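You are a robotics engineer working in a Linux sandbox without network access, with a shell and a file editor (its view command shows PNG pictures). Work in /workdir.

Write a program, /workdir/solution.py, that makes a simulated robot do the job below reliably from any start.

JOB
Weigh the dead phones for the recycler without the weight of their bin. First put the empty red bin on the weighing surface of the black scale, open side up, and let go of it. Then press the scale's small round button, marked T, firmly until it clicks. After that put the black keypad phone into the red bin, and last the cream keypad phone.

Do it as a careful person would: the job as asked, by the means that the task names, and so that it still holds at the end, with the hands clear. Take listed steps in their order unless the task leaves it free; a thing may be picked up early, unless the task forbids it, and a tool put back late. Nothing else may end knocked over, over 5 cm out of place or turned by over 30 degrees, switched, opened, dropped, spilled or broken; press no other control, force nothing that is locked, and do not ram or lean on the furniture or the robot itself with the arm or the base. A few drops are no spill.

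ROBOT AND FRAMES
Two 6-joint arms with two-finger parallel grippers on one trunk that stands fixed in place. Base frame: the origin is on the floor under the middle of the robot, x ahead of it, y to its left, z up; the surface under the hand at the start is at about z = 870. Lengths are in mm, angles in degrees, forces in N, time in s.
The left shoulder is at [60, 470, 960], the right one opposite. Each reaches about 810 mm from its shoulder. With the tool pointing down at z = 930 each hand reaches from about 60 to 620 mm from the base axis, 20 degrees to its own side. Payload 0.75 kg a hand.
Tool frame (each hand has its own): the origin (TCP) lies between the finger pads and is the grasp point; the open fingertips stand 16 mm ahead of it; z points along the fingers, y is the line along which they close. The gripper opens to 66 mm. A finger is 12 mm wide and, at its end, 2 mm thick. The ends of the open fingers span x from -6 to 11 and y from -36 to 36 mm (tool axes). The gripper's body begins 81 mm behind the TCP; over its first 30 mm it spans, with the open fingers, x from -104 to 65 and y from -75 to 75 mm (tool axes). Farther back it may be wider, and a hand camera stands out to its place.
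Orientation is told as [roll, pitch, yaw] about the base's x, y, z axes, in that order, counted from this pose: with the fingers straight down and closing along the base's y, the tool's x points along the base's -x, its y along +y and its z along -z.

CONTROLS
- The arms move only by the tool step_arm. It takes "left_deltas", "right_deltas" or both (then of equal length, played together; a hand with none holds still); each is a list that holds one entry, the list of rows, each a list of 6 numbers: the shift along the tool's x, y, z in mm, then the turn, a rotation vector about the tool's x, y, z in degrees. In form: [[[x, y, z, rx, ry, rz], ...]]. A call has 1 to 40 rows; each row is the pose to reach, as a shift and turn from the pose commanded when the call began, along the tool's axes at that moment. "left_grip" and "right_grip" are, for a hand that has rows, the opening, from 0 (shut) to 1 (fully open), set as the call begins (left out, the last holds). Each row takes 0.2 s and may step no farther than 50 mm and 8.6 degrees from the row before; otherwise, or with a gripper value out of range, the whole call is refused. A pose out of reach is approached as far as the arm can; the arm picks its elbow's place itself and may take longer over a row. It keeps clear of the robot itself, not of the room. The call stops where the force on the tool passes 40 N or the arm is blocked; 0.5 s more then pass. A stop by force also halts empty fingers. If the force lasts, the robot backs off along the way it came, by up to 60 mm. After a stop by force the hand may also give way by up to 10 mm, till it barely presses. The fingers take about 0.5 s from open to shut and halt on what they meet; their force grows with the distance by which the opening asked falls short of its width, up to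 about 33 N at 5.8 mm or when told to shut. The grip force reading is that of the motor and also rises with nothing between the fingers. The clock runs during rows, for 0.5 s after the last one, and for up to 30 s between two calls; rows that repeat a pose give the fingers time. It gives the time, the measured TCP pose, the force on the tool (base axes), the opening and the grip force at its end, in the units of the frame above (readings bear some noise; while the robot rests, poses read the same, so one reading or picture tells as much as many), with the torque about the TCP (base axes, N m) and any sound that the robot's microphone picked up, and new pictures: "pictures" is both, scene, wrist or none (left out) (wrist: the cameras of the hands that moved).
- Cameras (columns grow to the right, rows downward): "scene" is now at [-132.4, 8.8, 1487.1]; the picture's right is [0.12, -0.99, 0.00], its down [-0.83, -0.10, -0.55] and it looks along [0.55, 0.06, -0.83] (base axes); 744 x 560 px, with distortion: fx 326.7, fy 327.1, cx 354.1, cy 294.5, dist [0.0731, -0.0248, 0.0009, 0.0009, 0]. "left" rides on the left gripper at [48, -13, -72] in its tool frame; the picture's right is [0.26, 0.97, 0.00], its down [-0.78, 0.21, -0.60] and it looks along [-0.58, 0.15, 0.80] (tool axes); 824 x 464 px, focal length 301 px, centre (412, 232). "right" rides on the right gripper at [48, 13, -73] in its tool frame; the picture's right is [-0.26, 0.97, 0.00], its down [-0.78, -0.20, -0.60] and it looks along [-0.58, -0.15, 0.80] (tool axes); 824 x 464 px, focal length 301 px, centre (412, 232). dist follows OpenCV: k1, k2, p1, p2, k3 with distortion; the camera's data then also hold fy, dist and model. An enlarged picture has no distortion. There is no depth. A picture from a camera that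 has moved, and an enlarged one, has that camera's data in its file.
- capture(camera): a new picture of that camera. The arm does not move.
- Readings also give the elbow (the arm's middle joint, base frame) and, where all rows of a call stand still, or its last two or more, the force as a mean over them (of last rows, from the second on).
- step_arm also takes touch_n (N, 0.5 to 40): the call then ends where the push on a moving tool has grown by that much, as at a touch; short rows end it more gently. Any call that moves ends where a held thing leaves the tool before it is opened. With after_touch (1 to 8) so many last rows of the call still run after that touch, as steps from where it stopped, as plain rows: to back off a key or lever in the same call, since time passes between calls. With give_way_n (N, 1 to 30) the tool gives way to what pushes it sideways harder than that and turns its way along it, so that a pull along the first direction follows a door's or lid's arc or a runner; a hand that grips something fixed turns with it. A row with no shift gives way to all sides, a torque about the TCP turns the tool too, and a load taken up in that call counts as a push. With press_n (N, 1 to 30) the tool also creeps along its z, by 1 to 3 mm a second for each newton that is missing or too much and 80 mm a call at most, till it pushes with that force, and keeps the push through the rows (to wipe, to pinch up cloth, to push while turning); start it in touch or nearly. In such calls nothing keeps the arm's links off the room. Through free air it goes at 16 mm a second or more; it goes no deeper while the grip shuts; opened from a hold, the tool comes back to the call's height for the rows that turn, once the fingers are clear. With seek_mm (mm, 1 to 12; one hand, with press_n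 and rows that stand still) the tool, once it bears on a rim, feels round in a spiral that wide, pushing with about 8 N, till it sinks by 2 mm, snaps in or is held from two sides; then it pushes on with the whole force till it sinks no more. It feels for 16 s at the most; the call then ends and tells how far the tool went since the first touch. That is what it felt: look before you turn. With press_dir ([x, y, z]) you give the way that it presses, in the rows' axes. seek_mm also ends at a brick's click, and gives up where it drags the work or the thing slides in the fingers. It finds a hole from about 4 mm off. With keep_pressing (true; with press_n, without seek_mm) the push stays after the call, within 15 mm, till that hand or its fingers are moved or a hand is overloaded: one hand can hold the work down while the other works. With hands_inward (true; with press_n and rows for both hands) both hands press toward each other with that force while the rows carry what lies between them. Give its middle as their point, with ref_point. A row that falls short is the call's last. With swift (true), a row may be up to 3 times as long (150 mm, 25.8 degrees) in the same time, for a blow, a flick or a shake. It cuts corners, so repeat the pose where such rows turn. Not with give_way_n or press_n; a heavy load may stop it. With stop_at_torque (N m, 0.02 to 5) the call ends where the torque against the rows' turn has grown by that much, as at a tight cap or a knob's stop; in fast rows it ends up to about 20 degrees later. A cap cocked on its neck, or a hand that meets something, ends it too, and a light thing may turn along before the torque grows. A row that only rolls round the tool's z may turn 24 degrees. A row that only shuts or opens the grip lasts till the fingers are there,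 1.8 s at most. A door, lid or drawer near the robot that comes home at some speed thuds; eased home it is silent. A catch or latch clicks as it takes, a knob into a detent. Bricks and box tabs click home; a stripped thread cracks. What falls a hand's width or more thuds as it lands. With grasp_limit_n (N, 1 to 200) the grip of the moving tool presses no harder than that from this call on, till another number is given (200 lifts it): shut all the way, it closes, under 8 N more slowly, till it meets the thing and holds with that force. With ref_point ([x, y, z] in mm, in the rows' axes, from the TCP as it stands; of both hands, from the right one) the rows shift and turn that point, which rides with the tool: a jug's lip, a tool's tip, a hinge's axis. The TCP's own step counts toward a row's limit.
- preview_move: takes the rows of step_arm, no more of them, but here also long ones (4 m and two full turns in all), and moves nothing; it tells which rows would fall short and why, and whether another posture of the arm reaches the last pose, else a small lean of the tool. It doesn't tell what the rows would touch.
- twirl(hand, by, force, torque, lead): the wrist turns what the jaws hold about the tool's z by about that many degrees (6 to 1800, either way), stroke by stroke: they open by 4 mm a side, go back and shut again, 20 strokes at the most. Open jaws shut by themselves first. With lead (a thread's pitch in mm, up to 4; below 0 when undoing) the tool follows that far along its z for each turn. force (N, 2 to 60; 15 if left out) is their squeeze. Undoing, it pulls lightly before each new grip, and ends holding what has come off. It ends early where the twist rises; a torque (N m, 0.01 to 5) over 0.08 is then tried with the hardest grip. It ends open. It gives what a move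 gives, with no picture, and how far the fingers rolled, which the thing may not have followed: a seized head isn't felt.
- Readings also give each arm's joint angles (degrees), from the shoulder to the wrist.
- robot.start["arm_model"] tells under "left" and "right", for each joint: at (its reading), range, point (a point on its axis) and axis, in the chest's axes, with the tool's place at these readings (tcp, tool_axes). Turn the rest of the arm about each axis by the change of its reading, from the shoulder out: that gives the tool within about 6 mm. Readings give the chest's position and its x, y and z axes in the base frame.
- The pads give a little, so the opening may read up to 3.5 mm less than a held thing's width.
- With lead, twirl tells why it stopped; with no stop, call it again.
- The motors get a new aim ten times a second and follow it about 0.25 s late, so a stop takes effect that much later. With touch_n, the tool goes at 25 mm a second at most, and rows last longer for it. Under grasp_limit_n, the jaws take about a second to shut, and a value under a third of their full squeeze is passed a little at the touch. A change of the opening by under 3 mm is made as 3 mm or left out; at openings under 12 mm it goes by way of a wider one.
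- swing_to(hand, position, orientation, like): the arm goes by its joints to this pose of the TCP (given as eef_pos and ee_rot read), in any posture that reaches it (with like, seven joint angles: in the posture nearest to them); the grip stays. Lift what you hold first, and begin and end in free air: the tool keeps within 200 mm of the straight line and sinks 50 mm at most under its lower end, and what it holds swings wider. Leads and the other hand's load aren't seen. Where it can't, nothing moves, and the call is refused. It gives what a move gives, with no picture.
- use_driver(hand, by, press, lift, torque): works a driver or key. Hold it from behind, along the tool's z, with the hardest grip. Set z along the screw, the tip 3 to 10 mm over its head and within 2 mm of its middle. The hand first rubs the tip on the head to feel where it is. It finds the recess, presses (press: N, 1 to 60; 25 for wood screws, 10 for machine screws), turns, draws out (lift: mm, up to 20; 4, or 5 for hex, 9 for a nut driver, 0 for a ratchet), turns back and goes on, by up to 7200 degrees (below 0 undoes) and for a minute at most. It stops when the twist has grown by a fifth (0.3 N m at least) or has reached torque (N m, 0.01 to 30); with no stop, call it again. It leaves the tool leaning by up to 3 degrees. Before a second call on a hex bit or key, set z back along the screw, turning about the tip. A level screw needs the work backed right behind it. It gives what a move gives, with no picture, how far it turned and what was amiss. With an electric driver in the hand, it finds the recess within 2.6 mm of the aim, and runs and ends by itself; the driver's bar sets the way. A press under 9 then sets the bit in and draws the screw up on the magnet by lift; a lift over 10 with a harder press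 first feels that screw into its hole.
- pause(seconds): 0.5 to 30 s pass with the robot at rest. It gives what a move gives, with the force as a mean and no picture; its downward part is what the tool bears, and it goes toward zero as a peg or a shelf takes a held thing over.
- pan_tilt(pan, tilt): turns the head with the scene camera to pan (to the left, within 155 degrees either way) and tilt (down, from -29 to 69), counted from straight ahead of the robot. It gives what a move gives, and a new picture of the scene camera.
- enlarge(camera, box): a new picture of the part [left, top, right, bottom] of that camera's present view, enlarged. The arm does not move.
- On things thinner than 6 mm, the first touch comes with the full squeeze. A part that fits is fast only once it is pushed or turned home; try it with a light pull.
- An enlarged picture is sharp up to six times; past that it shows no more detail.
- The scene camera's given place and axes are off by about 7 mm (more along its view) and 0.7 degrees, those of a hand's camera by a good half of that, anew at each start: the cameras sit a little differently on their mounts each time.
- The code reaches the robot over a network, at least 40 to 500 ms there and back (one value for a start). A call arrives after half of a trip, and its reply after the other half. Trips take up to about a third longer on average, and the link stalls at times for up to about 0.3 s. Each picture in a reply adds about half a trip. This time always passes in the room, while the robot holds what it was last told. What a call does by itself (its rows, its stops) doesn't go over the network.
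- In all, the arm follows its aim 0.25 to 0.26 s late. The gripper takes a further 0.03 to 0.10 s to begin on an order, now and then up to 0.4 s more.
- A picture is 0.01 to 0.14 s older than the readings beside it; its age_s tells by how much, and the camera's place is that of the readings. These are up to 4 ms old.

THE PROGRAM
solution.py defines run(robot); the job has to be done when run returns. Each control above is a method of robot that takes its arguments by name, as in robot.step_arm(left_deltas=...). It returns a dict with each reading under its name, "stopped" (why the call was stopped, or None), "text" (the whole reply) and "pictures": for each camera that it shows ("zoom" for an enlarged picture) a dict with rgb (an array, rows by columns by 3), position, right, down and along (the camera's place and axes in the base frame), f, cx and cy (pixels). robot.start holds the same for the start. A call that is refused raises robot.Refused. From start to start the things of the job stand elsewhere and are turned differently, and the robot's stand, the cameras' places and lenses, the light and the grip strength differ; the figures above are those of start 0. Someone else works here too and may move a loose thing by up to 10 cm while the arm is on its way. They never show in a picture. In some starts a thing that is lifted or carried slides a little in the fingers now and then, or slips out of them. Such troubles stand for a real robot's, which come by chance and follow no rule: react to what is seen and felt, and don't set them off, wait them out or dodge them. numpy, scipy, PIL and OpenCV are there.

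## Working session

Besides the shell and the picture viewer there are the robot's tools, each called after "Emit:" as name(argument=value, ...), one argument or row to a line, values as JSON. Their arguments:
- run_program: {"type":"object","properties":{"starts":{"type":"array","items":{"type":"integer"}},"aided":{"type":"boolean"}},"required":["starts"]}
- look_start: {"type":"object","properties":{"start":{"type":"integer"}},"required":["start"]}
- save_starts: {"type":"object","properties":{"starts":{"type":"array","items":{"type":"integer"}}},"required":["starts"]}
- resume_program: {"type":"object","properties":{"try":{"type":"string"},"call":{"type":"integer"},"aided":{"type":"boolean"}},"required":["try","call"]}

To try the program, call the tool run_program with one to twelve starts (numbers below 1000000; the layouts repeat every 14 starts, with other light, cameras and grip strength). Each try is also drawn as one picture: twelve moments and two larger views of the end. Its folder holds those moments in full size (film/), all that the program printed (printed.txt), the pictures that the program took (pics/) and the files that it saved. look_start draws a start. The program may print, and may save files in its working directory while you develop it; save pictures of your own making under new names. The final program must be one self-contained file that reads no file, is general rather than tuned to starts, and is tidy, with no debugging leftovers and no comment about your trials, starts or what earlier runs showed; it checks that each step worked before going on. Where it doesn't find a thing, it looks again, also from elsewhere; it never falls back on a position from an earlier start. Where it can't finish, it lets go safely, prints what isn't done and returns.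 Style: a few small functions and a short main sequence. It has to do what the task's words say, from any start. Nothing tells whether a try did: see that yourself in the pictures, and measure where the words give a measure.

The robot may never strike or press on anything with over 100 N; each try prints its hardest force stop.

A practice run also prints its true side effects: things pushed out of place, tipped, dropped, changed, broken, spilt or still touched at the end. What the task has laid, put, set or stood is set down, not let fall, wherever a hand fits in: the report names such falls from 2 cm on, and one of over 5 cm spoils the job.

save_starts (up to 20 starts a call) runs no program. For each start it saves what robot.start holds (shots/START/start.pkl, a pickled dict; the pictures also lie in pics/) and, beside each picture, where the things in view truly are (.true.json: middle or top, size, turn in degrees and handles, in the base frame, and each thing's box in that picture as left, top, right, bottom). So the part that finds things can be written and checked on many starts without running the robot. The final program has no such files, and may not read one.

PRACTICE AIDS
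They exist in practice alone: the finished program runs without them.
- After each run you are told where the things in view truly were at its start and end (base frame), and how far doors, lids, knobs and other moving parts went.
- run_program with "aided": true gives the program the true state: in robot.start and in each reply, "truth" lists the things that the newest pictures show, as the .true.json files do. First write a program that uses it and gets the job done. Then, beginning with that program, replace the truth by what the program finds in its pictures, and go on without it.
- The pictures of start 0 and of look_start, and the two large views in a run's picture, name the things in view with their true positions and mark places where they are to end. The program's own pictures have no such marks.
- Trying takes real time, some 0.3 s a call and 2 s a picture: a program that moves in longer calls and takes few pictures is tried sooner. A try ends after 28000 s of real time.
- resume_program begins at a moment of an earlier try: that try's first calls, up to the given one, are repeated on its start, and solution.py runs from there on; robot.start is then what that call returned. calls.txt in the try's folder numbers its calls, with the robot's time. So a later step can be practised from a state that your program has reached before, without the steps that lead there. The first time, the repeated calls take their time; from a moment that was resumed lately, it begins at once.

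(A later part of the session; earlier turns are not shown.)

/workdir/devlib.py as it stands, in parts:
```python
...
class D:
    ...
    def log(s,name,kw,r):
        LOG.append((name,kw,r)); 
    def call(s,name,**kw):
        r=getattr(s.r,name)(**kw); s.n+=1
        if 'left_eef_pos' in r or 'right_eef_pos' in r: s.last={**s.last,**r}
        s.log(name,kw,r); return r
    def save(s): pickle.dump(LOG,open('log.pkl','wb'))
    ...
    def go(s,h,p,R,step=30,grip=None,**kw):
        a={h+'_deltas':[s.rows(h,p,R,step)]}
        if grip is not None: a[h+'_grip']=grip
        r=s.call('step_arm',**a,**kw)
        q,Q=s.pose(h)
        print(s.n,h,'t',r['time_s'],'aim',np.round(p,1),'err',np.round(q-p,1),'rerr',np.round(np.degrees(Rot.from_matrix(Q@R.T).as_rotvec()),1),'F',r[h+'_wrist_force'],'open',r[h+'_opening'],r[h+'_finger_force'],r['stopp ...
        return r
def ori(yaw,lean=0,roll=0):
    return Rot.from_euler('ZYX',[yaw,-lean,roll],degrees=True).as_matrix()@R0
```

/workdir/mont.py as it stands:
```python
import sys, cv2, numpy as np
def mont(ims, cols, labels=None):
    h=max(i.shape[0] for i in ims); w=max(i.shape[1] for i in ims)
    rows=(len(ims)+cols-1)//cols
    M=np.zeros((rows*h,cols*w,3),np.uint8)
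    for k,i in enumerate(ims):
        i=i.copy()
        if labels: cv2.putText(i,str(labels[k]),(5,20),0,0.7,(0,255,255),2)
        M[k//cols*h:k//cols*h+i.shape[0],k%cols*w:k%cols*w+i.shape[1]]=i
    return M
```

```bash
cd /workdir/runs/002_start0; ls . pics | head -80; cut -c1-260 printed.txt | grep -v "^\(left\|right\|chest\|head\)" | head -70; cat calls.txt | head -8 | cut -c1-200
```

```text
.:
calls.txt
film
film.png
log.pkl
pics
printed.txt
solution.py

pics:
000_left.json
000_left.png
000_right.json
000_right.png
000_scene.json
000_scene.png
004_scene.json
004_scene.png
005_zoom.json
005_zoom.png
006_zoom.json
006_zoom.png
008_right.json
008_right.png
011_right.json
011_right.png
013_right.json
013_right.png
015_right.json
015_right.png
018_right.json
018_right.png
020_right.json
020_right.png
022_right.json
022_right.png
024_right.json
024_right.png
024_scene.json
024_scene.png
025_zoom.json
025_zoom.png
026_zoom.json
026_zoom.png
029_right.json
029_right.png
032_right.json
032_right.png
034_right.json
034_right.png
038_left.json
038_left.png
041_left.json
041_left.png
043_left.json
043_left.png
1 left t 2.4 aim [ 280  420 1100] err [-0.4 -0.6 -1.6] rerr [-0.2  0.3 -0.1] F [9.7, -2.4, 7.8] open 66.0 0.0 None
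2 right t 5.5 aim [ 280 -420 1100] err [ 2.  -1.1 -4. ] rerr [ 0.6  0.8 -0. ] F [8.7, 2.8, 7.4] open 66.0 0.1 None
time_s: 6.7
2.36 times; it has an f, cx and cy of its own (564, 744, 3)
6 right t 10.6 aim [ 380  -30 1050] err [ -5.5 -14.8   6.9] rerr [ 0.1 -0.5  0. ] F [-6.4, -10.7, -3.7] open 66.0 0.1 None
7 right t 11.4 aim [ 380  -30 1050] err [ -5.4 -13.2   5.5] rerr [ 0.1 -0.6  0. ] F [-5.0, -7.8, -1.9] open 66.0 0.0 None
8 right t 12.5 aim [ 380  -30 1000] err [  0.6  -0.2 -14.1] rerr [-1.7  0.8  0. ] F [18.2, 22.6, 7.7] open 66.0 0.1 None
9 right t 13.3 aim [ 380  -30 1000] err [-0.5  0.5 -5.7] rerr [-0.2  0.1  0.1] F [20.2, 26.2, 7.6] open 66.0 0.0 None
10 right t 14.4 aim [380 -30 950] err [-1.2 -0.3  2.1] rerr [-0.3  0.2  0. ] F [17.4, 24.9, 3.8] open 66.0 0.0 None
11 right t 15.2 aim [380 -30 950] err [-1.   0.6  0.2] rerr [0.3 0.  0. ] F [16.9, 25.4, 3.8] open 66.0 0.1 None
12 right t 16.4 aim [400   0 950] err [-0.4 -2.7 18.3] rerr [ 1.2 -0.5  0.1] F [-11.9, -20.9, -4.7] open 66.0 0.1 None
13 right t 17.3 aim [400   0 950] err [1.5 0.3 1.5] rerr [ 0.3 -0.5  0.1] F [-9.3, -18.6, -3.7] open 66.0 0.1 None
14 right t 19.1 aim [400   0 950] err [ -1.7   2.6 -21.4] rerr [-1.8  1.  -0.6] F [15.9, 23.3, 2.2] open 66.0 0.1 None
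15 right t 19.9 aim [400   0 950] err [ 0.  -0.6 -0.5] rerr [0.2 0.  0.3] F [13.1, 21.5, 1.4] open 66.0 0.0 None
16 right t 21.2 aim [400   0 950] err [ 1.5 -1.3  2. ] rerr [0.1 0.2 0. ] F [12.3, 17.5, 0.5] open 66.0 0.0 None
17 right t 22.1 aim [400   0 950] err [ 0.5 -0.5  2.1] rerr [ 0.1 -0.3 -0. ] F [9.3, 13.4, -0.3] open 66.0 0.0 None
18 right t 23.5 aim [376 -33 930] err [0.5 3.6 4.9] rerr [ 1.4 -0.8  0.3] F [7.0, 11.0, -0.4] open 66.0 0.0 None
19 right t 24.3 aim [376 -33 930] err [-1.9 -1.2  3.5] rerr [-0.1 -0.1 -0.1] F [-2.1, -3.3, -2.1] open 66.0 0.2 None
time_s: 24.3
20 right t 25.7 aim [376 -33 930] err [-1.8 -1.4  3.7] rerr [-0.  -0.  -0.2] F [-9.4, -13.2, -3.6] open 0.0 25.7 None
time_s: 25.7
23 right t 27.3 aim [376 -33 980] err [  0.    0.4 -15.6] rerr [-1.4  0.4  0.4] F [-1.5, -1.4, -7.2] open 65.4 0.0 None
24 right t 29.9 aim [ 446 -137  980] err [-0.8 -0.7 16.1] rerr [ 1.8 -0.7  0.3] F [-17.1, -13.7, -6.5] open 65.4 0.0 None
25 right t 30.7 aim [ 446 -137  980] err [ 1.7 -2.   0.9] rerr [ 0.3  0.3 -0.2] F [-9.9, -8.7, -0.2] open 65.4 0.1 None
26 right t 31.8 aim [ 446 -137  930] err [2.3 1.9 3.6] rerr [ 0.2 -0.1 -0.5] F [2.5, 1.3, 5.1] open 65.4 0.0 None
27 right t 32.6 aim [ 446 -137  930] err [ 0.1  0.  -2.9] rerr [-0.3  0.1 -0.3] F [5.0, 4.0, 5.3] open 65.4 0.1 None
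28 right t 35.6 aim [ 600 -180  980] err [-3.8  0.8 -3.3] rerr [-0.5  0.4  0.1] F [-19.3, -9.3, -3.7] open 65.4 0.0 None
29 right t 36.4 aim [ 600 -180  980] err [0.9 1.7 0.7] rerr [ 0.4 -0.3  0.4] F [-21.8, -11.1, -6.5] open 65.4 0.0 None
30 right t 39.9 aim [ 280 -420 1100] err [ 4.9  0.  -3.5] rerr [ 0.4 -0.3  0. ] F [9.4, 2.7, 4.7] open 65.4 0.0 None
31 left t 42.9 aim [ 380  100 1050] err [-0.3  1.9  2.8] rerr [ 0.   0.  -0.1] F [-14.3, 18.0, -10.6] open 66.0 0.0 None
32 left t 43.7 aim [ 380  100 1050] err [-0.5 -0.5  0.9] rerr [ 0.2 -0.2  0. ] F [-14.2, 18.1, -9.3] open 66.0 0.1 None
33 left t 45.8 aim [ 380   60 1020] err [  2.9  -2.6 -17. ] rerr [1.5 0.9 0.4] F [14.8, -19.0, 4.4] open 66.0 0.0 None
34 left t 46.6 aim [ 380   60 1020] err [ 0.6 -1.2 -0.2] rerr [-0.1 -0.1 -0.1] F [12.5, -15.8, 3.4] open 66.0 0.1 None
35 left t 49.2 aim [ 330  170 1020] err [ 0.  -1.1  4.3] rerr [-0.9 -0.6 -0.8] F [10.8, -12.5, 2.7] open 66.0 0.0 None
36 left t 50.0 aim [ 330  170 1020] err [-1.3  0.4  3.8] rerr [-0.5 -0.   0. ] F [3.9, -7.5, 0.3] open 66.0 0.1 None
{'stopped': None, 'text': 'left hand would fall short: row 1 (row 1: the arm is stretched; short by 123.0 mm and 0.0 degrees; no clear posture reaches the last pose from here)', 'left hand would fall short': 'row 1 (row 1: the arm is stretched; short by 123.0 
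1 2.4 s step_arm
2 5.5 s step_arm
3 6.7 s pan_tilt
4 6.9 s enlarge
5 7.0 s enlarge
6 10.6 s step_arm
7 11.4 s step_arm
8 12.5 s step_arm
```

View /workdir/runs/002_start0/pics/005_zoom.png

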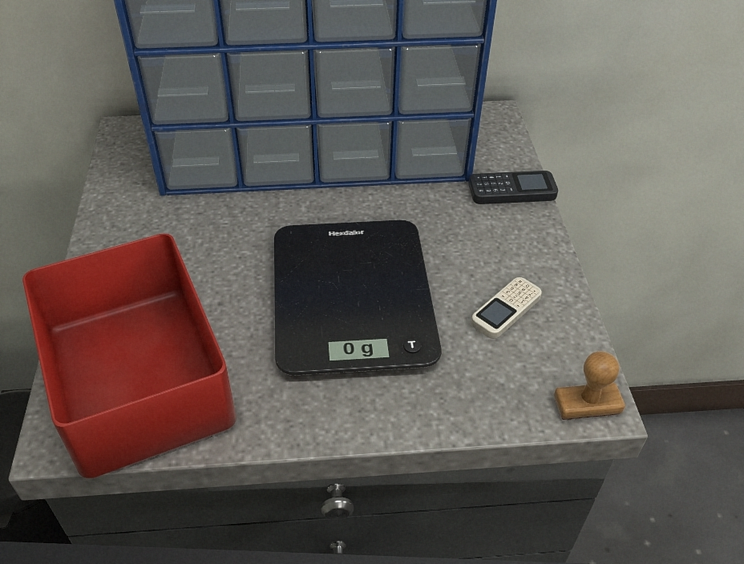

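```bash
cd /workdir; python3 -c "
from mont import *
P='runs/002_start0/pics/'
n=['008_right','011_right','013_right','020_right','022_right','024_right','029_right','032_right','034_right','038_left','041_left','043_left']
ims=[cv2.resize(cv2.imread(P+k+'.png'),None,fx=.75,fy=.75,interpolation=cv2.INTER_AREA) for k in n]
cv2.imwrite('v/a.jpg',mont(ims,3,n))
n=['006_zoom','025_zoom','026_zoom']
cv2.imwrite('v/b.jpg',mont([cv2.imread(P+k+'.png') for k in n],3,n))
"
```

```text
(no output)
```

View /workdir/v/a.jpg

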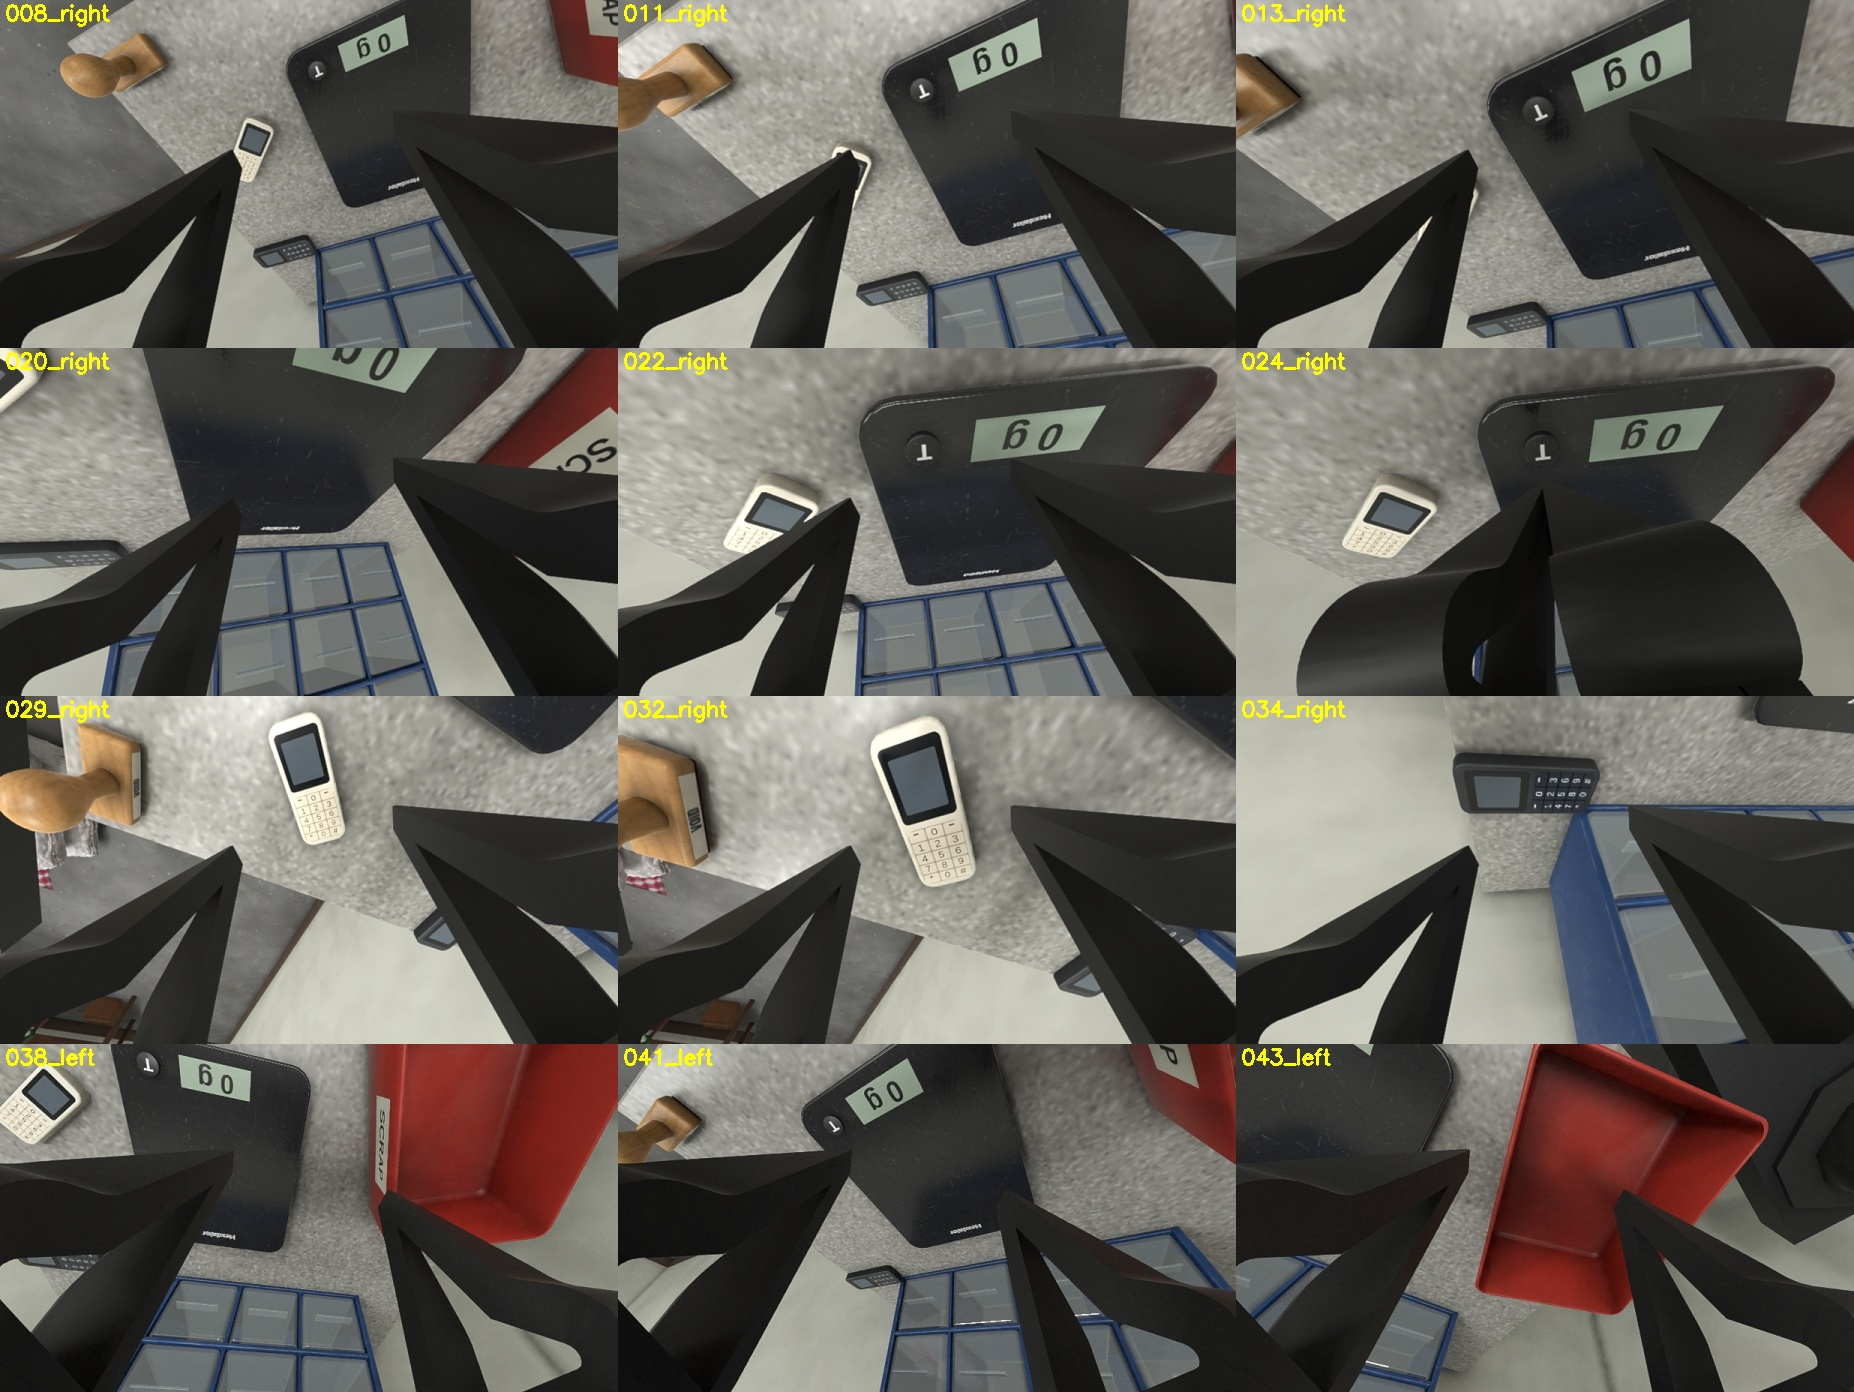

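View /workdir/v/b.jpg

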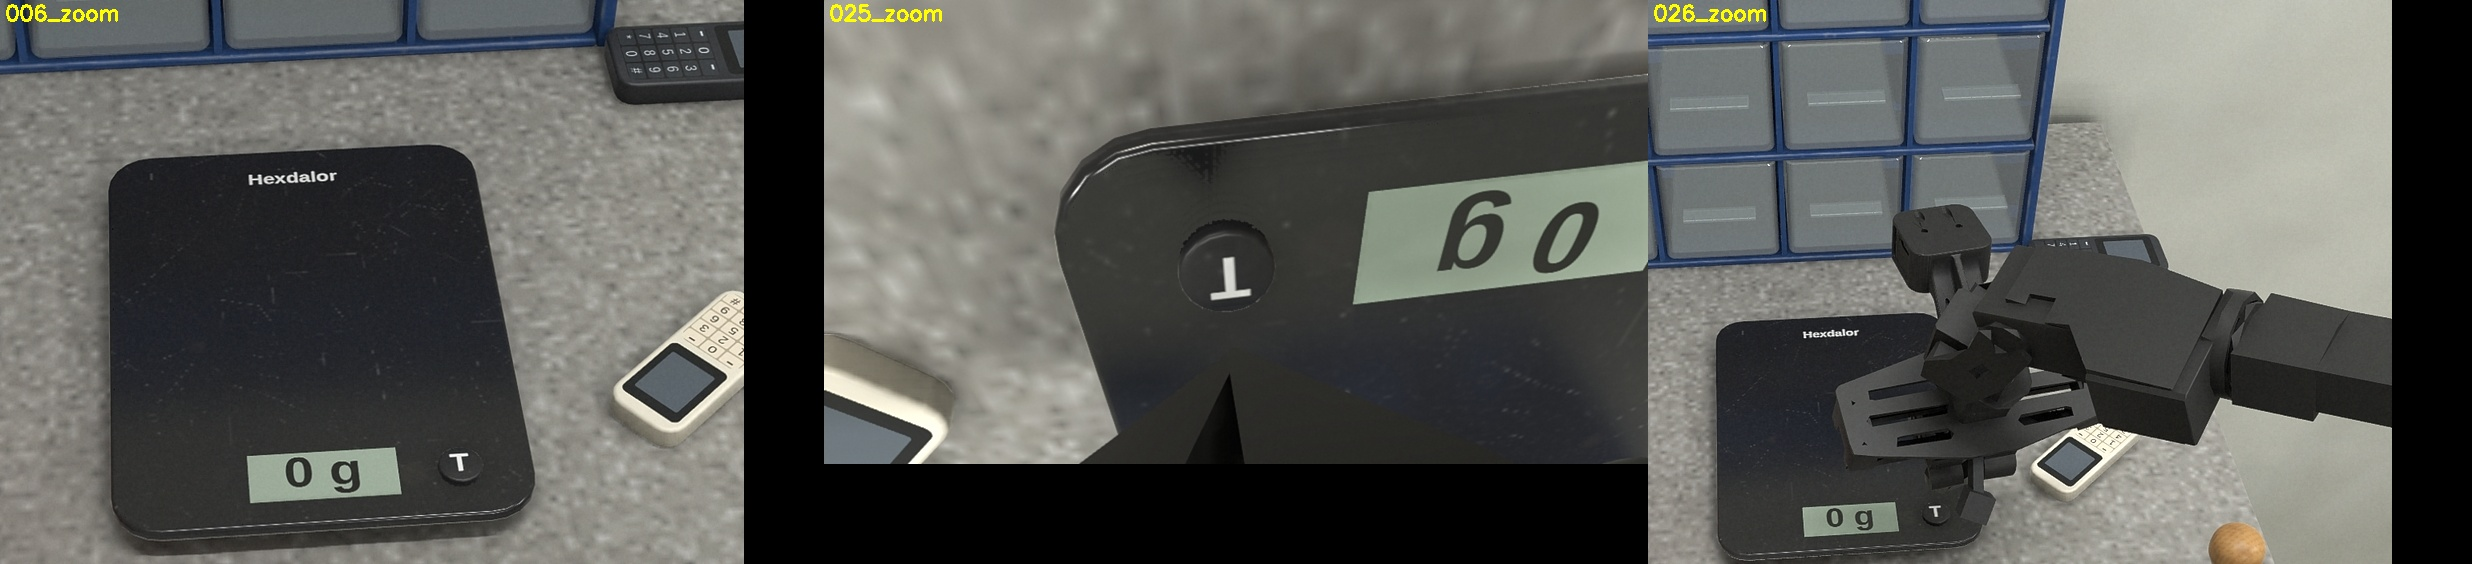

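```bash
cd /workdir; cat > ana.py <<'E'
import pickle, numpy as np, cv2, json
from scipy.spatial.transform import Rotation as Rot
from mont import mont
np.set_printoptions(precision=1,suppress=True,linewidth=200)
R0=np.diag([-1.,1,-1])
def camR(p): return np.array([p['right'],p['down'],p['along']],float).T
def proj(p,X):
    c=(np.asarray(X,float)-p['position'])@camR(p)
    return c[...,:2]/c[...,2:]*p['f']+[p['cx'],p['cy']]
def rect(p,c,yaw,z,w,h,s):
    u,v=np.meshgrid((np.arange(w*s)-w*s/2+.5)/s,-(np.arange(h*s)-h*s/2+.5)/s)
    a=np.radians(yaw); X=np.stack([c[0]+u*np.cos(a)-v*np.sin(a),c[1]+u*np.sin(a)+v*np.cos(a),z+0*u],-1)
    m=proj(p,X).astype(np.float32)
    return cv2.remap(p['rgb'],m[...,0],m[...,1],cv2.INTER_LINEAR)[...,::-1].copy()
def pose(r,h): return np.array(r[h+'_eef_pos'],float), Rot.from_euler('xyz',r[h+'_ee_rot'],degrees=True).as_matrix()@R0
E
python3 -c "
from ana import *
L=pickle.load(open('runs/002_start0/log.pkl','rb'))
for i,(n,kw,r) in enumerate(L):
    if r.get('pictures'): print(i,n,list(r['pictures']))
print({k:v for k,v in L[4][2].items() if k not in('pictures','truth')})
print({k:v for k,v in L[4][2]['pictures']['zoom'].items() if k!='rgb'})
print({k:v for k,v in L[5][2]['pictures']['zoom'].items() if k!='rgb'})
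print({k:v for k,v in L[3][2]['pictures']['scene'].items() if k!='rgb'})
print(L[20][2]['text'])
print({k:v for k,v in L[20][2].items() if k not in('pictures','truth','text')})
print(L[-1][2]['text'])
a=rect(L[5][2]['pictures']['zoom'],(455,32),-83,888,240,280,3)
for k in range(-120,121,20):
    cv2.line(a,(360+3*k,0),(360+3*k,10),(0,255,255)); cv2.line(a,(0,420+3*k),(10,420+3*k),(0,255,255))
cv2.imwrite('v/a.png',a)
"
```

```text
0 start ['scene', 'right', 'left']
3 pan_tilt ['scene']
4 enlarge ['zoom']
5 enlarge ['zoom']
7 step_arm ['right']
9 step_arm ['right']
11 step_arm ['right']
13 step_arm ['right']
15 step_arm ['right']
17 step_arm ['right']
19 step_arm ['right']
20 step_arm ['scene', 'right']
21 enlarge ['zoom']
22 enlarge ['zoom']
25 step_arm ['right']
27 step_arm ['right']
29 step_arm ['right']
32 step_arm ['left']
34 step_arm ['left']
36 step_arm ['left']
{'stopped': None, 'text': '2.36 times; it has an f, cx and cy of its own', '2.36 times; it has an f, cx and cy of its own': ''}
{'position': array([-121.8,    3. , 1500.2]), 'right': array([ 0., -1.,  0.]), 'down': array([-0.7, -0. , -0.7]), 'along': array([ 0.7,  0. , -0.7]), 'f': 771.6, 'cx': 359.0, 'cy': 292.8, 'age_s': 0.053}
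{'position': array([-121.8,    3. , 1500.2]), 'right': array([ 0., -1.,  0.]), 'down': array([-0.7, -0. , -0.7]), 'along': array([ 0.7,  0. , -0.7]), 'f': 1965.7, 'cx': 324.8, 'cy': 329.9, 'age_s': 0.023}
{'position': array([-121.8,    3. , 1500.2]), 'right': array([ 0., -1.,  0.]), 'down': array([-0.7, -0. , -0.7]), 'along': array([ 0.7,  0. , -0.7]), 'f': 326.7, 'cx': 354.1, 'cy': 294.5, 'fy': 327.1, 'dist': array([ 0.1, -0. ,  0. ,  0. ,  0. ]), 'model': 'radial', 'age_s': 0.029}
time_s: 25.7
left_eef_pos: [279.6, 420.8, 1098.1]
left_ee_rot: [-0.3, 0.4, 0.1]
left_wrist_force: [7.4, -2.9, 5.6]
left_torque: [0.15, 0.1, 0.03]
left_opening: 66.0
left_finger_force: 0.0
left_joint angles: [12.3, -24.6, 0.0, 106.9, 0.4, 98.1, 12.4]
left_elbow: [-9.0, 485.1, 1257.9]
right_eef_pos: [374.2, -34.4, 933.7]
right_ee_rot: [0.0, -20.0, 19.8]
right_wrist_force: [-9.4, -13.2, -3.6]
right_torque: [0.31, -0.25, 0.1]
right_opening: 0.0
right_finger_force: 25.7
right_joint angles: [58.8, 27.7, 0.0, 77.0, -14.3, 60.3, 44.4]
right_elbow: [160.0, -305.8, 1198.0]
right joints allow a turn about the tool's z of: [130.0, -220.0]
chest position: [0.1, -0.0, 960.1]
chest axes: [[1.0, 0.0, 0.0], [0.0, 1.0, 0.0], [0.0, 0.0, 1.0]]
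head pan, tilt: [2.0, 47.0]
{'stopped': None, 'time_s': 25.7, 'left_eef_pos': [279.6, 420.8, 1098.1], 'left_ee_rot': [-0.3, 0.4, 0.1], 'left_wrist_force': [7.4, -2.9, 5.6], 'left_torque': [0.15, 0.1, 0.03], 'left_opening': 66.0, 'left_finger_force': 0.0, 'left_joint angles': [12.3, -24.6, 0.0, 106.9, 0.4, 98.1, 12.4], 'left_elbow': [-9.0, 485.1, 1257.9], 'right_eef_pos': [374.2, -34.4, 933.7], 'right_ee_rot': [0.0, -20.0, 19.8], 'right_wrist_force': [-9.4, -13.2, -3.6], 'right_torque': [0.31, -0.25, 0.1], 'right_opening': 0.0, 'right_finger_force': 25.7, 'right_joint angles': [58.8, 27.7, 0.0, 77.0, -14.3, 60.3, 44.4], 'right_elbow': [160.0, -305.8, 1198.0], "right joints allow a turn about the tool's z of": [130.0, -220.0], 'chest position': [0.1, -0.0, 960.1], 'chest axes': [[1.0, 0.0, 0.0], [0.0, 1.0, 0.0], [0.0, 0.0, 1.0]], 'head pan, tilt': [2.0, 47.0]}
left hand would fall short: row 1 (row 1: the arm is stretched; short by 123.0 mm and 0.0 degrees; no clear posture reaches the last pose from here)
```

View /workdir/v/a.png

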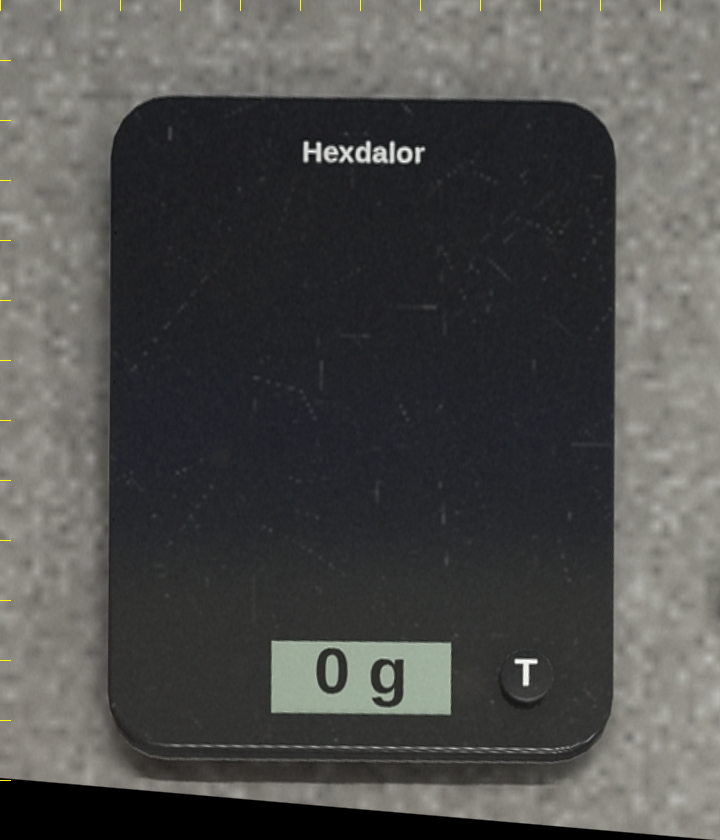

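```bash
cd /workdir; cat > an2.py <<'E'
from ana import *
from scipy.optimize import least_squares
from scipy.ndimage import map_coordinates
L=pickle.load(open('runs/002_start0/log.pkl','rb'))
def loc(c,yaw,P):
    P=np.array(P,float); return P@Rot.from_euler('z',yaw,degrees=True).as_matrix().T+[c[0],c[1],0]
def rr(w,h,r,z,n=6):
    o=[]
    for k,(sx,sy) in enumerate([(1,1),(-1,1),(-1,-1),(1,-1)]):
        for a in np.linspace(0,np.pi/2,n)+k*np.pi/2: o.append([sx*(w/2-r)+r*np.cos(a),sy*(h/2-r)+r*np.sin(a),z])
    return np.array(o)
M=[loc((455,32),-83,rr(170,220,20,888)),loc((455,32),-83,rr(60,24,0,888)+[0,-86,0]),loc((455,32),-83,rr(18,18,9,891)+[55,-86,0]),
 loc((446,-137),48,rr(36,90,7,882)),loc((653,-164),-173,rr(47,108,8,884)),loc((340,244),-154,rr(200,150,10,960)),loc((340,244),-154,rr(200,150,10,870))]
ims=[]
for i in [0,7,11,15,19,25,27,29,32,34,36,4]:
    r=L[i][2]; h=[k for k in r['pictures'] if k!='scene'][0]; p=r['pictures'][h]
    im=p['rgb'][...,::-1].copy()
    for m in M:
        if ((m-p['position'])@p['along']).min()>5: cv2.polylines(im,[np.int32(proj(p,m)*16)],True,(0,255,0),1,cv2.LINE_AA,4)
    if h!='zoom':
        q,R=pose(r,h)
        print(i,h,R.T@(p['position']-q),np.round(np.degrees(Rot.from_matrix(R.T@camR(p)).as_rotvec()),2))
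        for y in (-33,33):
            for x in (-6,6): cv2.circle(im,tuple(np.int32(proj(p,q+R@[x,y,16]))),2,(0,0,255),-1)
    ims.append(cv2.resize(im[:464],None,fx=.75,fy=.75,interpolation=cv2.INTER_AREA))
cv2.imwrite('v/a.jpg',mont(ims,3))
E
python3 an2.py
```

```text
0 right [ 49.   12.4 -72.2] [-25.7 -33.2 100.7]
7 right [ 48.8  12.3 -72.1] [-25.7 -33.2 100.8]
11 right [ 49.   12.6 -72.2] [-25.7 -33.3 100.7]
15 right [ 48.5  12.4 -72.4] [-25.8 -33.3 100.8]
19 right [ 48.9  12.3 -72. ] [-25.8 -33.3 100.8]
25 right [ 49.   12.6 -72.2] [-25.7 -33.4 100.8]
27 right [ 49.   12.4 -72.1] [-25.6 -33.3 100.8]
29 right [ 48.9  12.5 -72. ] [-25.7 -33.3 100.8]
32 left [ 48.8 -13.  -71.1] [-31.3 -23.9  72.4]
34 left [ 49.  -12.9 -70.9] [-31.1 -23.9  72.4]
36 left [ 48.8 -13.  -71.1] [-31.2 -23.9  72.4]
```

View /workdir/v/a.jpg

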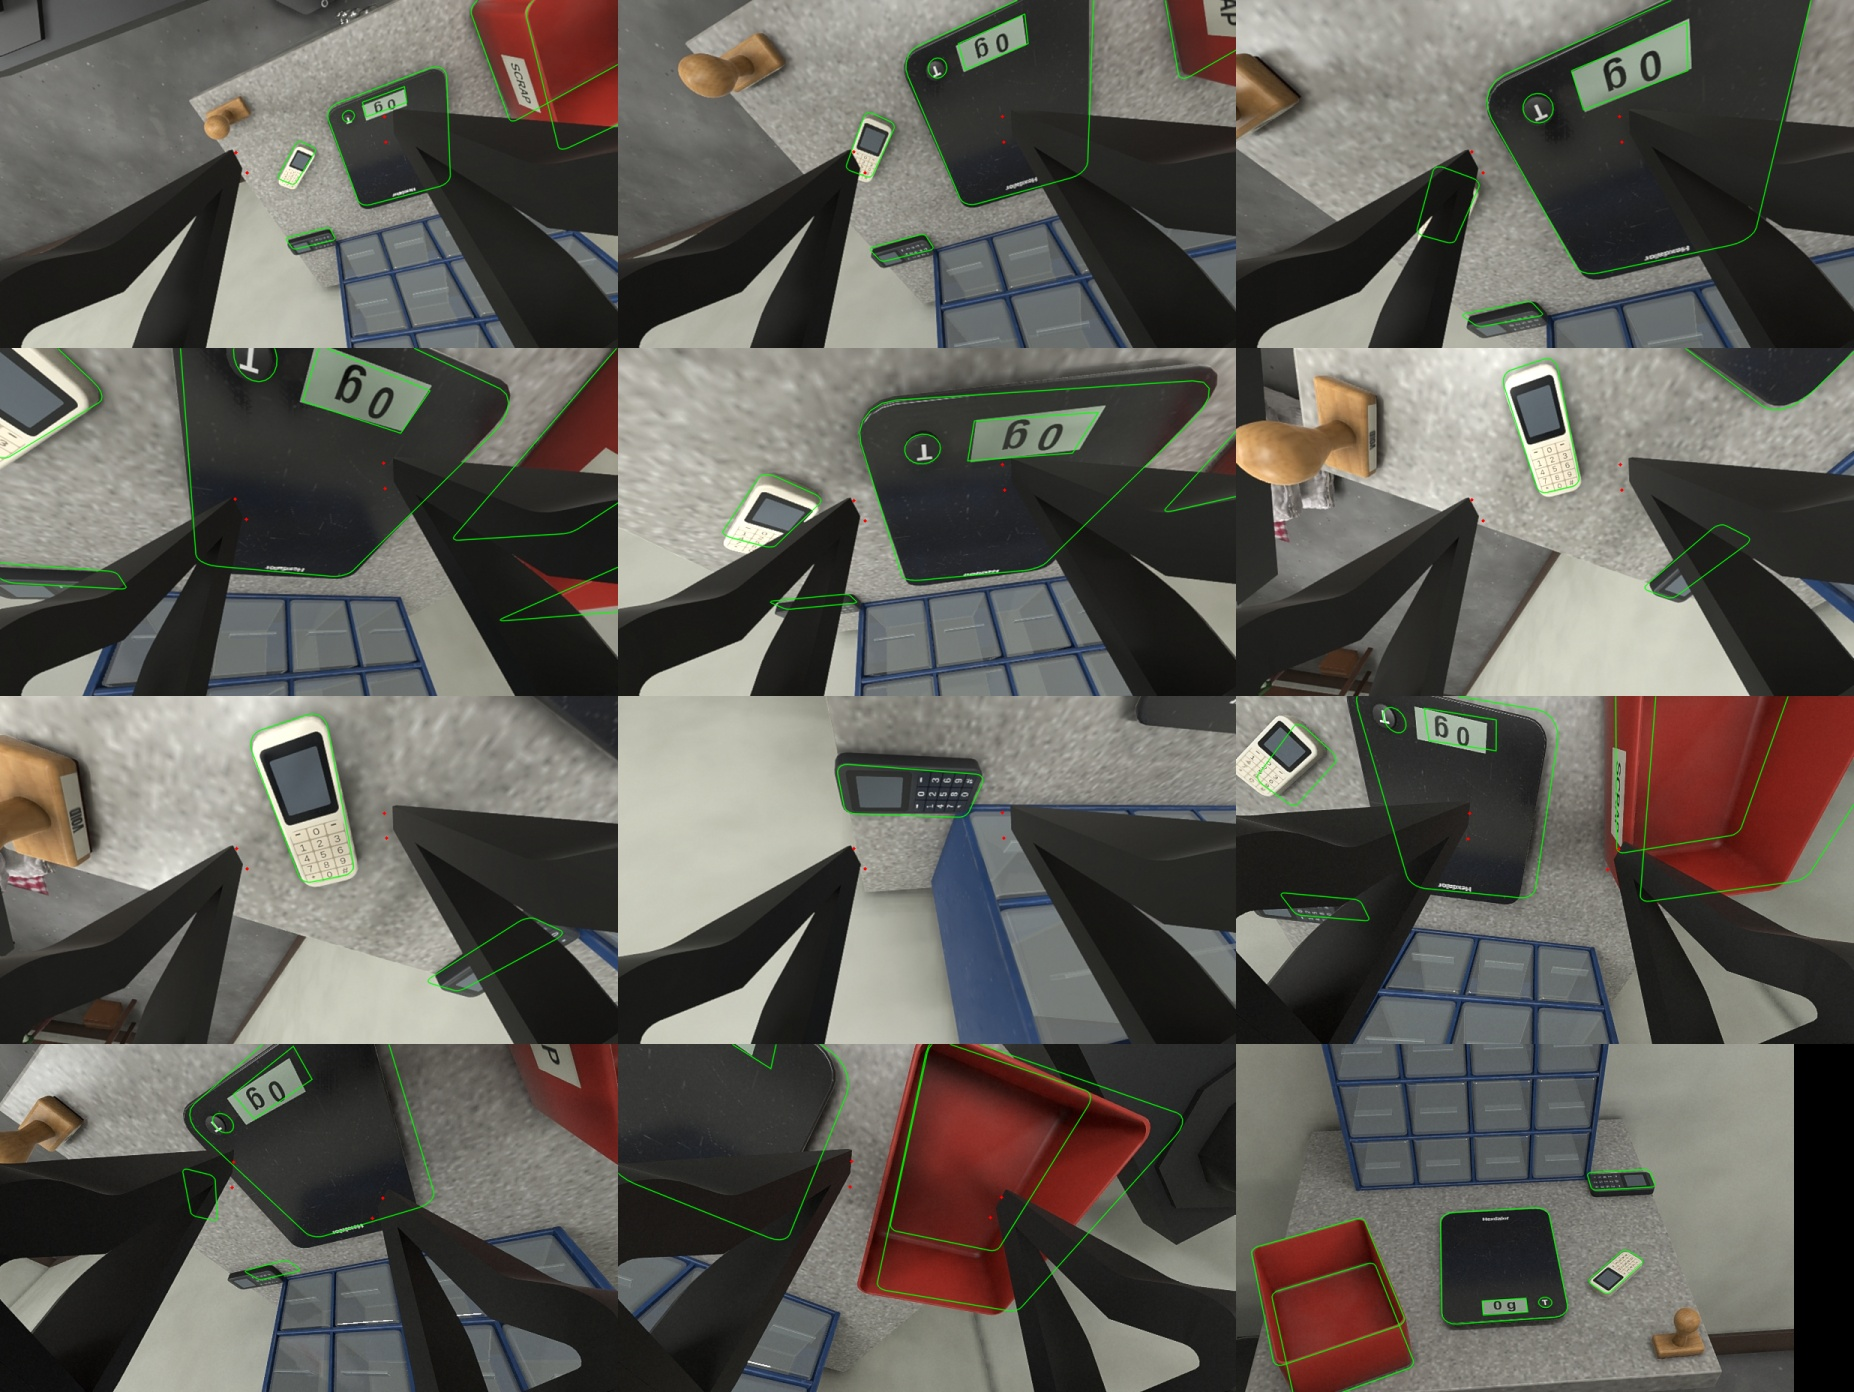

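```bash
cd /workdir; cat > e2.py <<'E'
def zoom_at(d,p,half):
    c=d.last['pictures'].get('scene') or d.scene
    d.scene=c
    v=np.array(p)-c['position']; u=np.array([v@c['right'],v@c['down']])/(v@c['along'])*c['f']+[c['cx'],c['cy']]
    return d.call('enlarge',camera='scene',box=[int(u[0]-half*1.33),int(u[1]-half),int(u[0]+half*1.33),int(u[1]+half)])
def run(robot):
    d=D(robot)
    d.go('left',[280,420,1100],ori(0))
    P=np.array([400,-250,1200.])
    r=d.call('pan_tilt',pan=-27,tilt=25); d.scene=r['pictures']['scene']
    v=P-d.scene['position']; v/=np.linalg.norm(v)
    z=np.cross([0,0,1],v); z/=np.linalg.norm(z)   # tool points left
    up=np.cross(v,z)
    for x,y,g in [(-up,None,1),(-up,None,0),(-v,None,0),(-v,None,1)]:
        y=np.cross(z,x); R=np.array([x,y,z]).T
        T=P+z*70
        d.go('right',T,R,grip=g); d.go('right',T,R); d.go('right',T,R)
        zoom_at(d,P,70)
    d.go('right',[280,-420,1100],ori(0))
    r=d.call('pan_tilt',pan=2,tilt=47)
    r=d.call('enlarge',camera='scene',box=[200,170,520,410])
    d.save()
E
cat devlib.py e2.py > solution.py
```

```text
(no output)
```

Emit:
run_program(
  starts=[3],
)

```text
start 3: the program ran to its end; ended at 25 s after 21 calls; force stops 0; side effects: none; picture: runs/003_start3/film.png
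truly, at the start (base frame, mm): scrap bin middle [365.0, 271.0, 915.0], turned -6.0 degrees; parts scale pan top [475.0, 71.0, 888.0], turned -90.0 degrees; parts scale tare button middle [371.0, 17.0, 889.0], slid to -0.0 (shut 0.0, open 2.0); black keypad phone middle [494.0, -125.0, 877.0], turned 21.0 degrees; cream keypad phone middle [267.0, -34.0, 876.0], turned 10.0 degrees; parts scale middle [457.0, 71.0, 879.0], turned -90.0 degrees; rubber stamp middle [296.0, -148.0, 909.0], turned 92.0 degrees; top left parts cabinet drawer middle [713.0, 203.0, 1104.0], slid to 0.0 (shut 0.0, open 125.0); top second parts cabinet drawer middle [712.0, 106.0, 1104.0], slid to 0.0 (shut 0.0, open 125.0); middle left parts cabinet drawer middle [713.0, 203.0, 1007.0], slid to 0.0 (shut 0.0, open 125.0)
truly, at the end (base frame, mm): scrap bin middle [365.0, 271.0, 915.0], turned -6.0 degrees; parts scale pan top [475.0, 71.0, 888.0], turned -90.0 degrees; parts scale tare button middle [371.0, 17.0, 889.0], slid to -0.0 (shut 0.0, open 2.0); black keypad phone middle [494.0, -125.0, 877.0], turned 21.0 degrees; cream keypad phone middle [267.0, -34.0, 876.0], turned 10.0 degrees; rubber stamp middle [296.0, -148.0, 909.0], turned 92.0 degrees; parts scale middle [457.0, 71.0, 879.0], turned -90.0 degrees
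truly, parts that move: parts scale tare button slides from 0 (shut) to 2 (open) mm: -0 at the start, -0 to -0 on the way, -0 at the end; top left parts cabinet drawer slides from 0 (shut) to 125 (open) mm: 0 at the start, 0 to 0 on the way, 0 at the end; top second parts cabinet drawer slides from 0 (shut) to 125 (open) mm: 0 at the start, 0 to 0 on the way, 0 at the end; middle left parts cabinet drawer slides from 0 (shut) to 125 (open) mm: 0 at the start, 0 to 0 on the way, 0 at the end; top right parts cabinet drawer slides from 0 (shut) to 125 (open) mm: 0 at the start, 0 to 0 on the way, 0 at the end; middle right parts cabinet drawer slides from 0 (shut) to 125 (open) mm: 0 at the start, 0 to 0 on the way, 0 at the end; top third parts cabinet drawer slides from 0 (shut) to 125 (open) mm: 0 at the start, 0 to 0 on the way, 0 at the end; middle third parts cabinet drawer slides from 0 (shut) to 125 (open) mm: 0 at the start, 0 to 0 on the way, 0 at the end
1 left t 2.2 aim [ 280  420 1100] err [2.4 0.9 1.9] rerr [-0.2  0.4 -0.1] F [9.9, -3.1, 9.4] open 66.0 0.1 None
3 right t 7.3 aim [ 425.7 -184.9 1200. ] err [-1.8 -1.7 -0.7] rerr [-0.6 -0.  -0.3] F [-8.5, -2.4, -1.4] open 66.0 0.0 None
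4 right t 8.1 aim [ 425.7 -184.9 1200. ] err [-0.2 -0.2 -1.8] rerr [0.1 0.3 0.1] F [-11.6, -3.5, -4.2] open 66.0 0.0 None
5 right t 8.9 aim [ 425.7 -184.9 1200. ] err [0.9 1.1 1. ] rerr [ 0.1 -0.3  0.2] F [-13.4, -2.6, -4.7] open 66.0 0.0 None
7 right t 10.5 aim [ 425.7 -184.9 1200. ] err [1.  1.2 0.9] rerr [ 0.  -0.2  0.2] F [0.2, -0.5, 0.8] open 0.0 25.6 None
8 right t 11.3 aim [ 425.7 -184.9 1200. ] err [ 1.6  0.4 -3.6] rerr [-0.1  0.4 -0.1] F [8.8, 1.5, 4.2] open 0.0 25.8 None
9 right t 12.1 aim [ 425.7 -184.9 1200. ] err [ 1.4  0.5 -4.5] rerr [-0.4  0.5 -0.1] F [7.5, 2.4, -0.2] open 0.0 26.0 None
11 right t 15.5 aim [ 425.7 -184.9 1200. ] err [ 0.9  1.  -3.3] rerr [-0.1  0.3  0.1] F [3.5, -0.2, -2.6] open 0.0 25.9 None
12 right t 16.3 aim [ 425.7 -184.9 1200. ] err [ 0.8  1.  -3.2] rerr [0.1 0.6 0.1] F [4.4, 1.4, -5.8] open 0.0 25.5 None
13 right t 17.1 aim [ 425.7 -184.9 1200. ] err [ 0.6  0.5 -1.2] rerr [-0.1  0.4  0.1] F [0.2, 2.1, -8.7] open 0.0 25.5 None
15 right t 18.1 aim [ 425.7 -184.9 1200. ] err [ 0.1 -0.7  3.8] rerr [ 0.2 -0.6 -0.3] F [9.0, 1.8, -0.9] open 65.8 0.1 None
16 right t 19.1 aim [ 425.7 -184.9 1200. ] err [-1.3 -0.3  4.5] rerr [ 0.3 -0.7  0. ] F [7.6, 4.8, -0.3] open 65.8 0.1 None
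17 right t 19.9 aim [ 425.7 -184.9 1200. ] err [-2.  -0.2  2.5] rerr [-0.2 -0.2  0.2] F [7.5, 2.1, -0.4] open 65.8 0.1 None
19 right t 23.7 aim [ 280 -420 1100] err [3.1 0.3 1.7] rerr [ 1.1 -0.2 -0.4] F [10.0, 1.4, 6.5] open 65.8 0.1 None
```

```bash
cd /workdir; cat > an3.py <<'E'
from ana import *
L=pickle.load(open('runs/003_start3/log.pkl','rb'))
ims=[]
for k,i in enumerate([6,10,14,18]):
    p=L[i][2]['pictures']['zoom']; q,R=pose(L[i-1][2],'right')
    s=3; zz,aa=np.meshgrid(np.arange(-230*s,40*s)/s,np.arange(-120*s,120*s)/s)
    T=np.stack([aa,0*aa,zz] if k<2 else [0*aa,aa,zz],-1)
    m=proj(p,T@R.T+q).astype(np.float32)
    im=cv2.remap(p['rgb'],m[...,0],m[...,1],cv2.INTER_LINEAR)[...,::-1]
    im=(255*(im/255.)**0.6).astype(np.uint8).copy()
    for z in range(-220,40,20):
        cv2.line(im,((z+230)*s,0),((z+230)*s,720),(0,200,200),1); cv2.putText(im,str(z),((z+230)*s+2,715),0,.45,(255,0,0))
    for a in range(-100,120,20):
        cv2.line(im,(0,(a+120)*s),(810,(a+120)*s),(0,200,200),1); cv2.putText(im,str(a),(775,(a+120)*s-2),0,.45,(255,0,0))
    ims.append(im)
cv2.imwrite('v/a.jpg',mont(ims,2))
E
python3 an3.py
```

```text
(no output)
```

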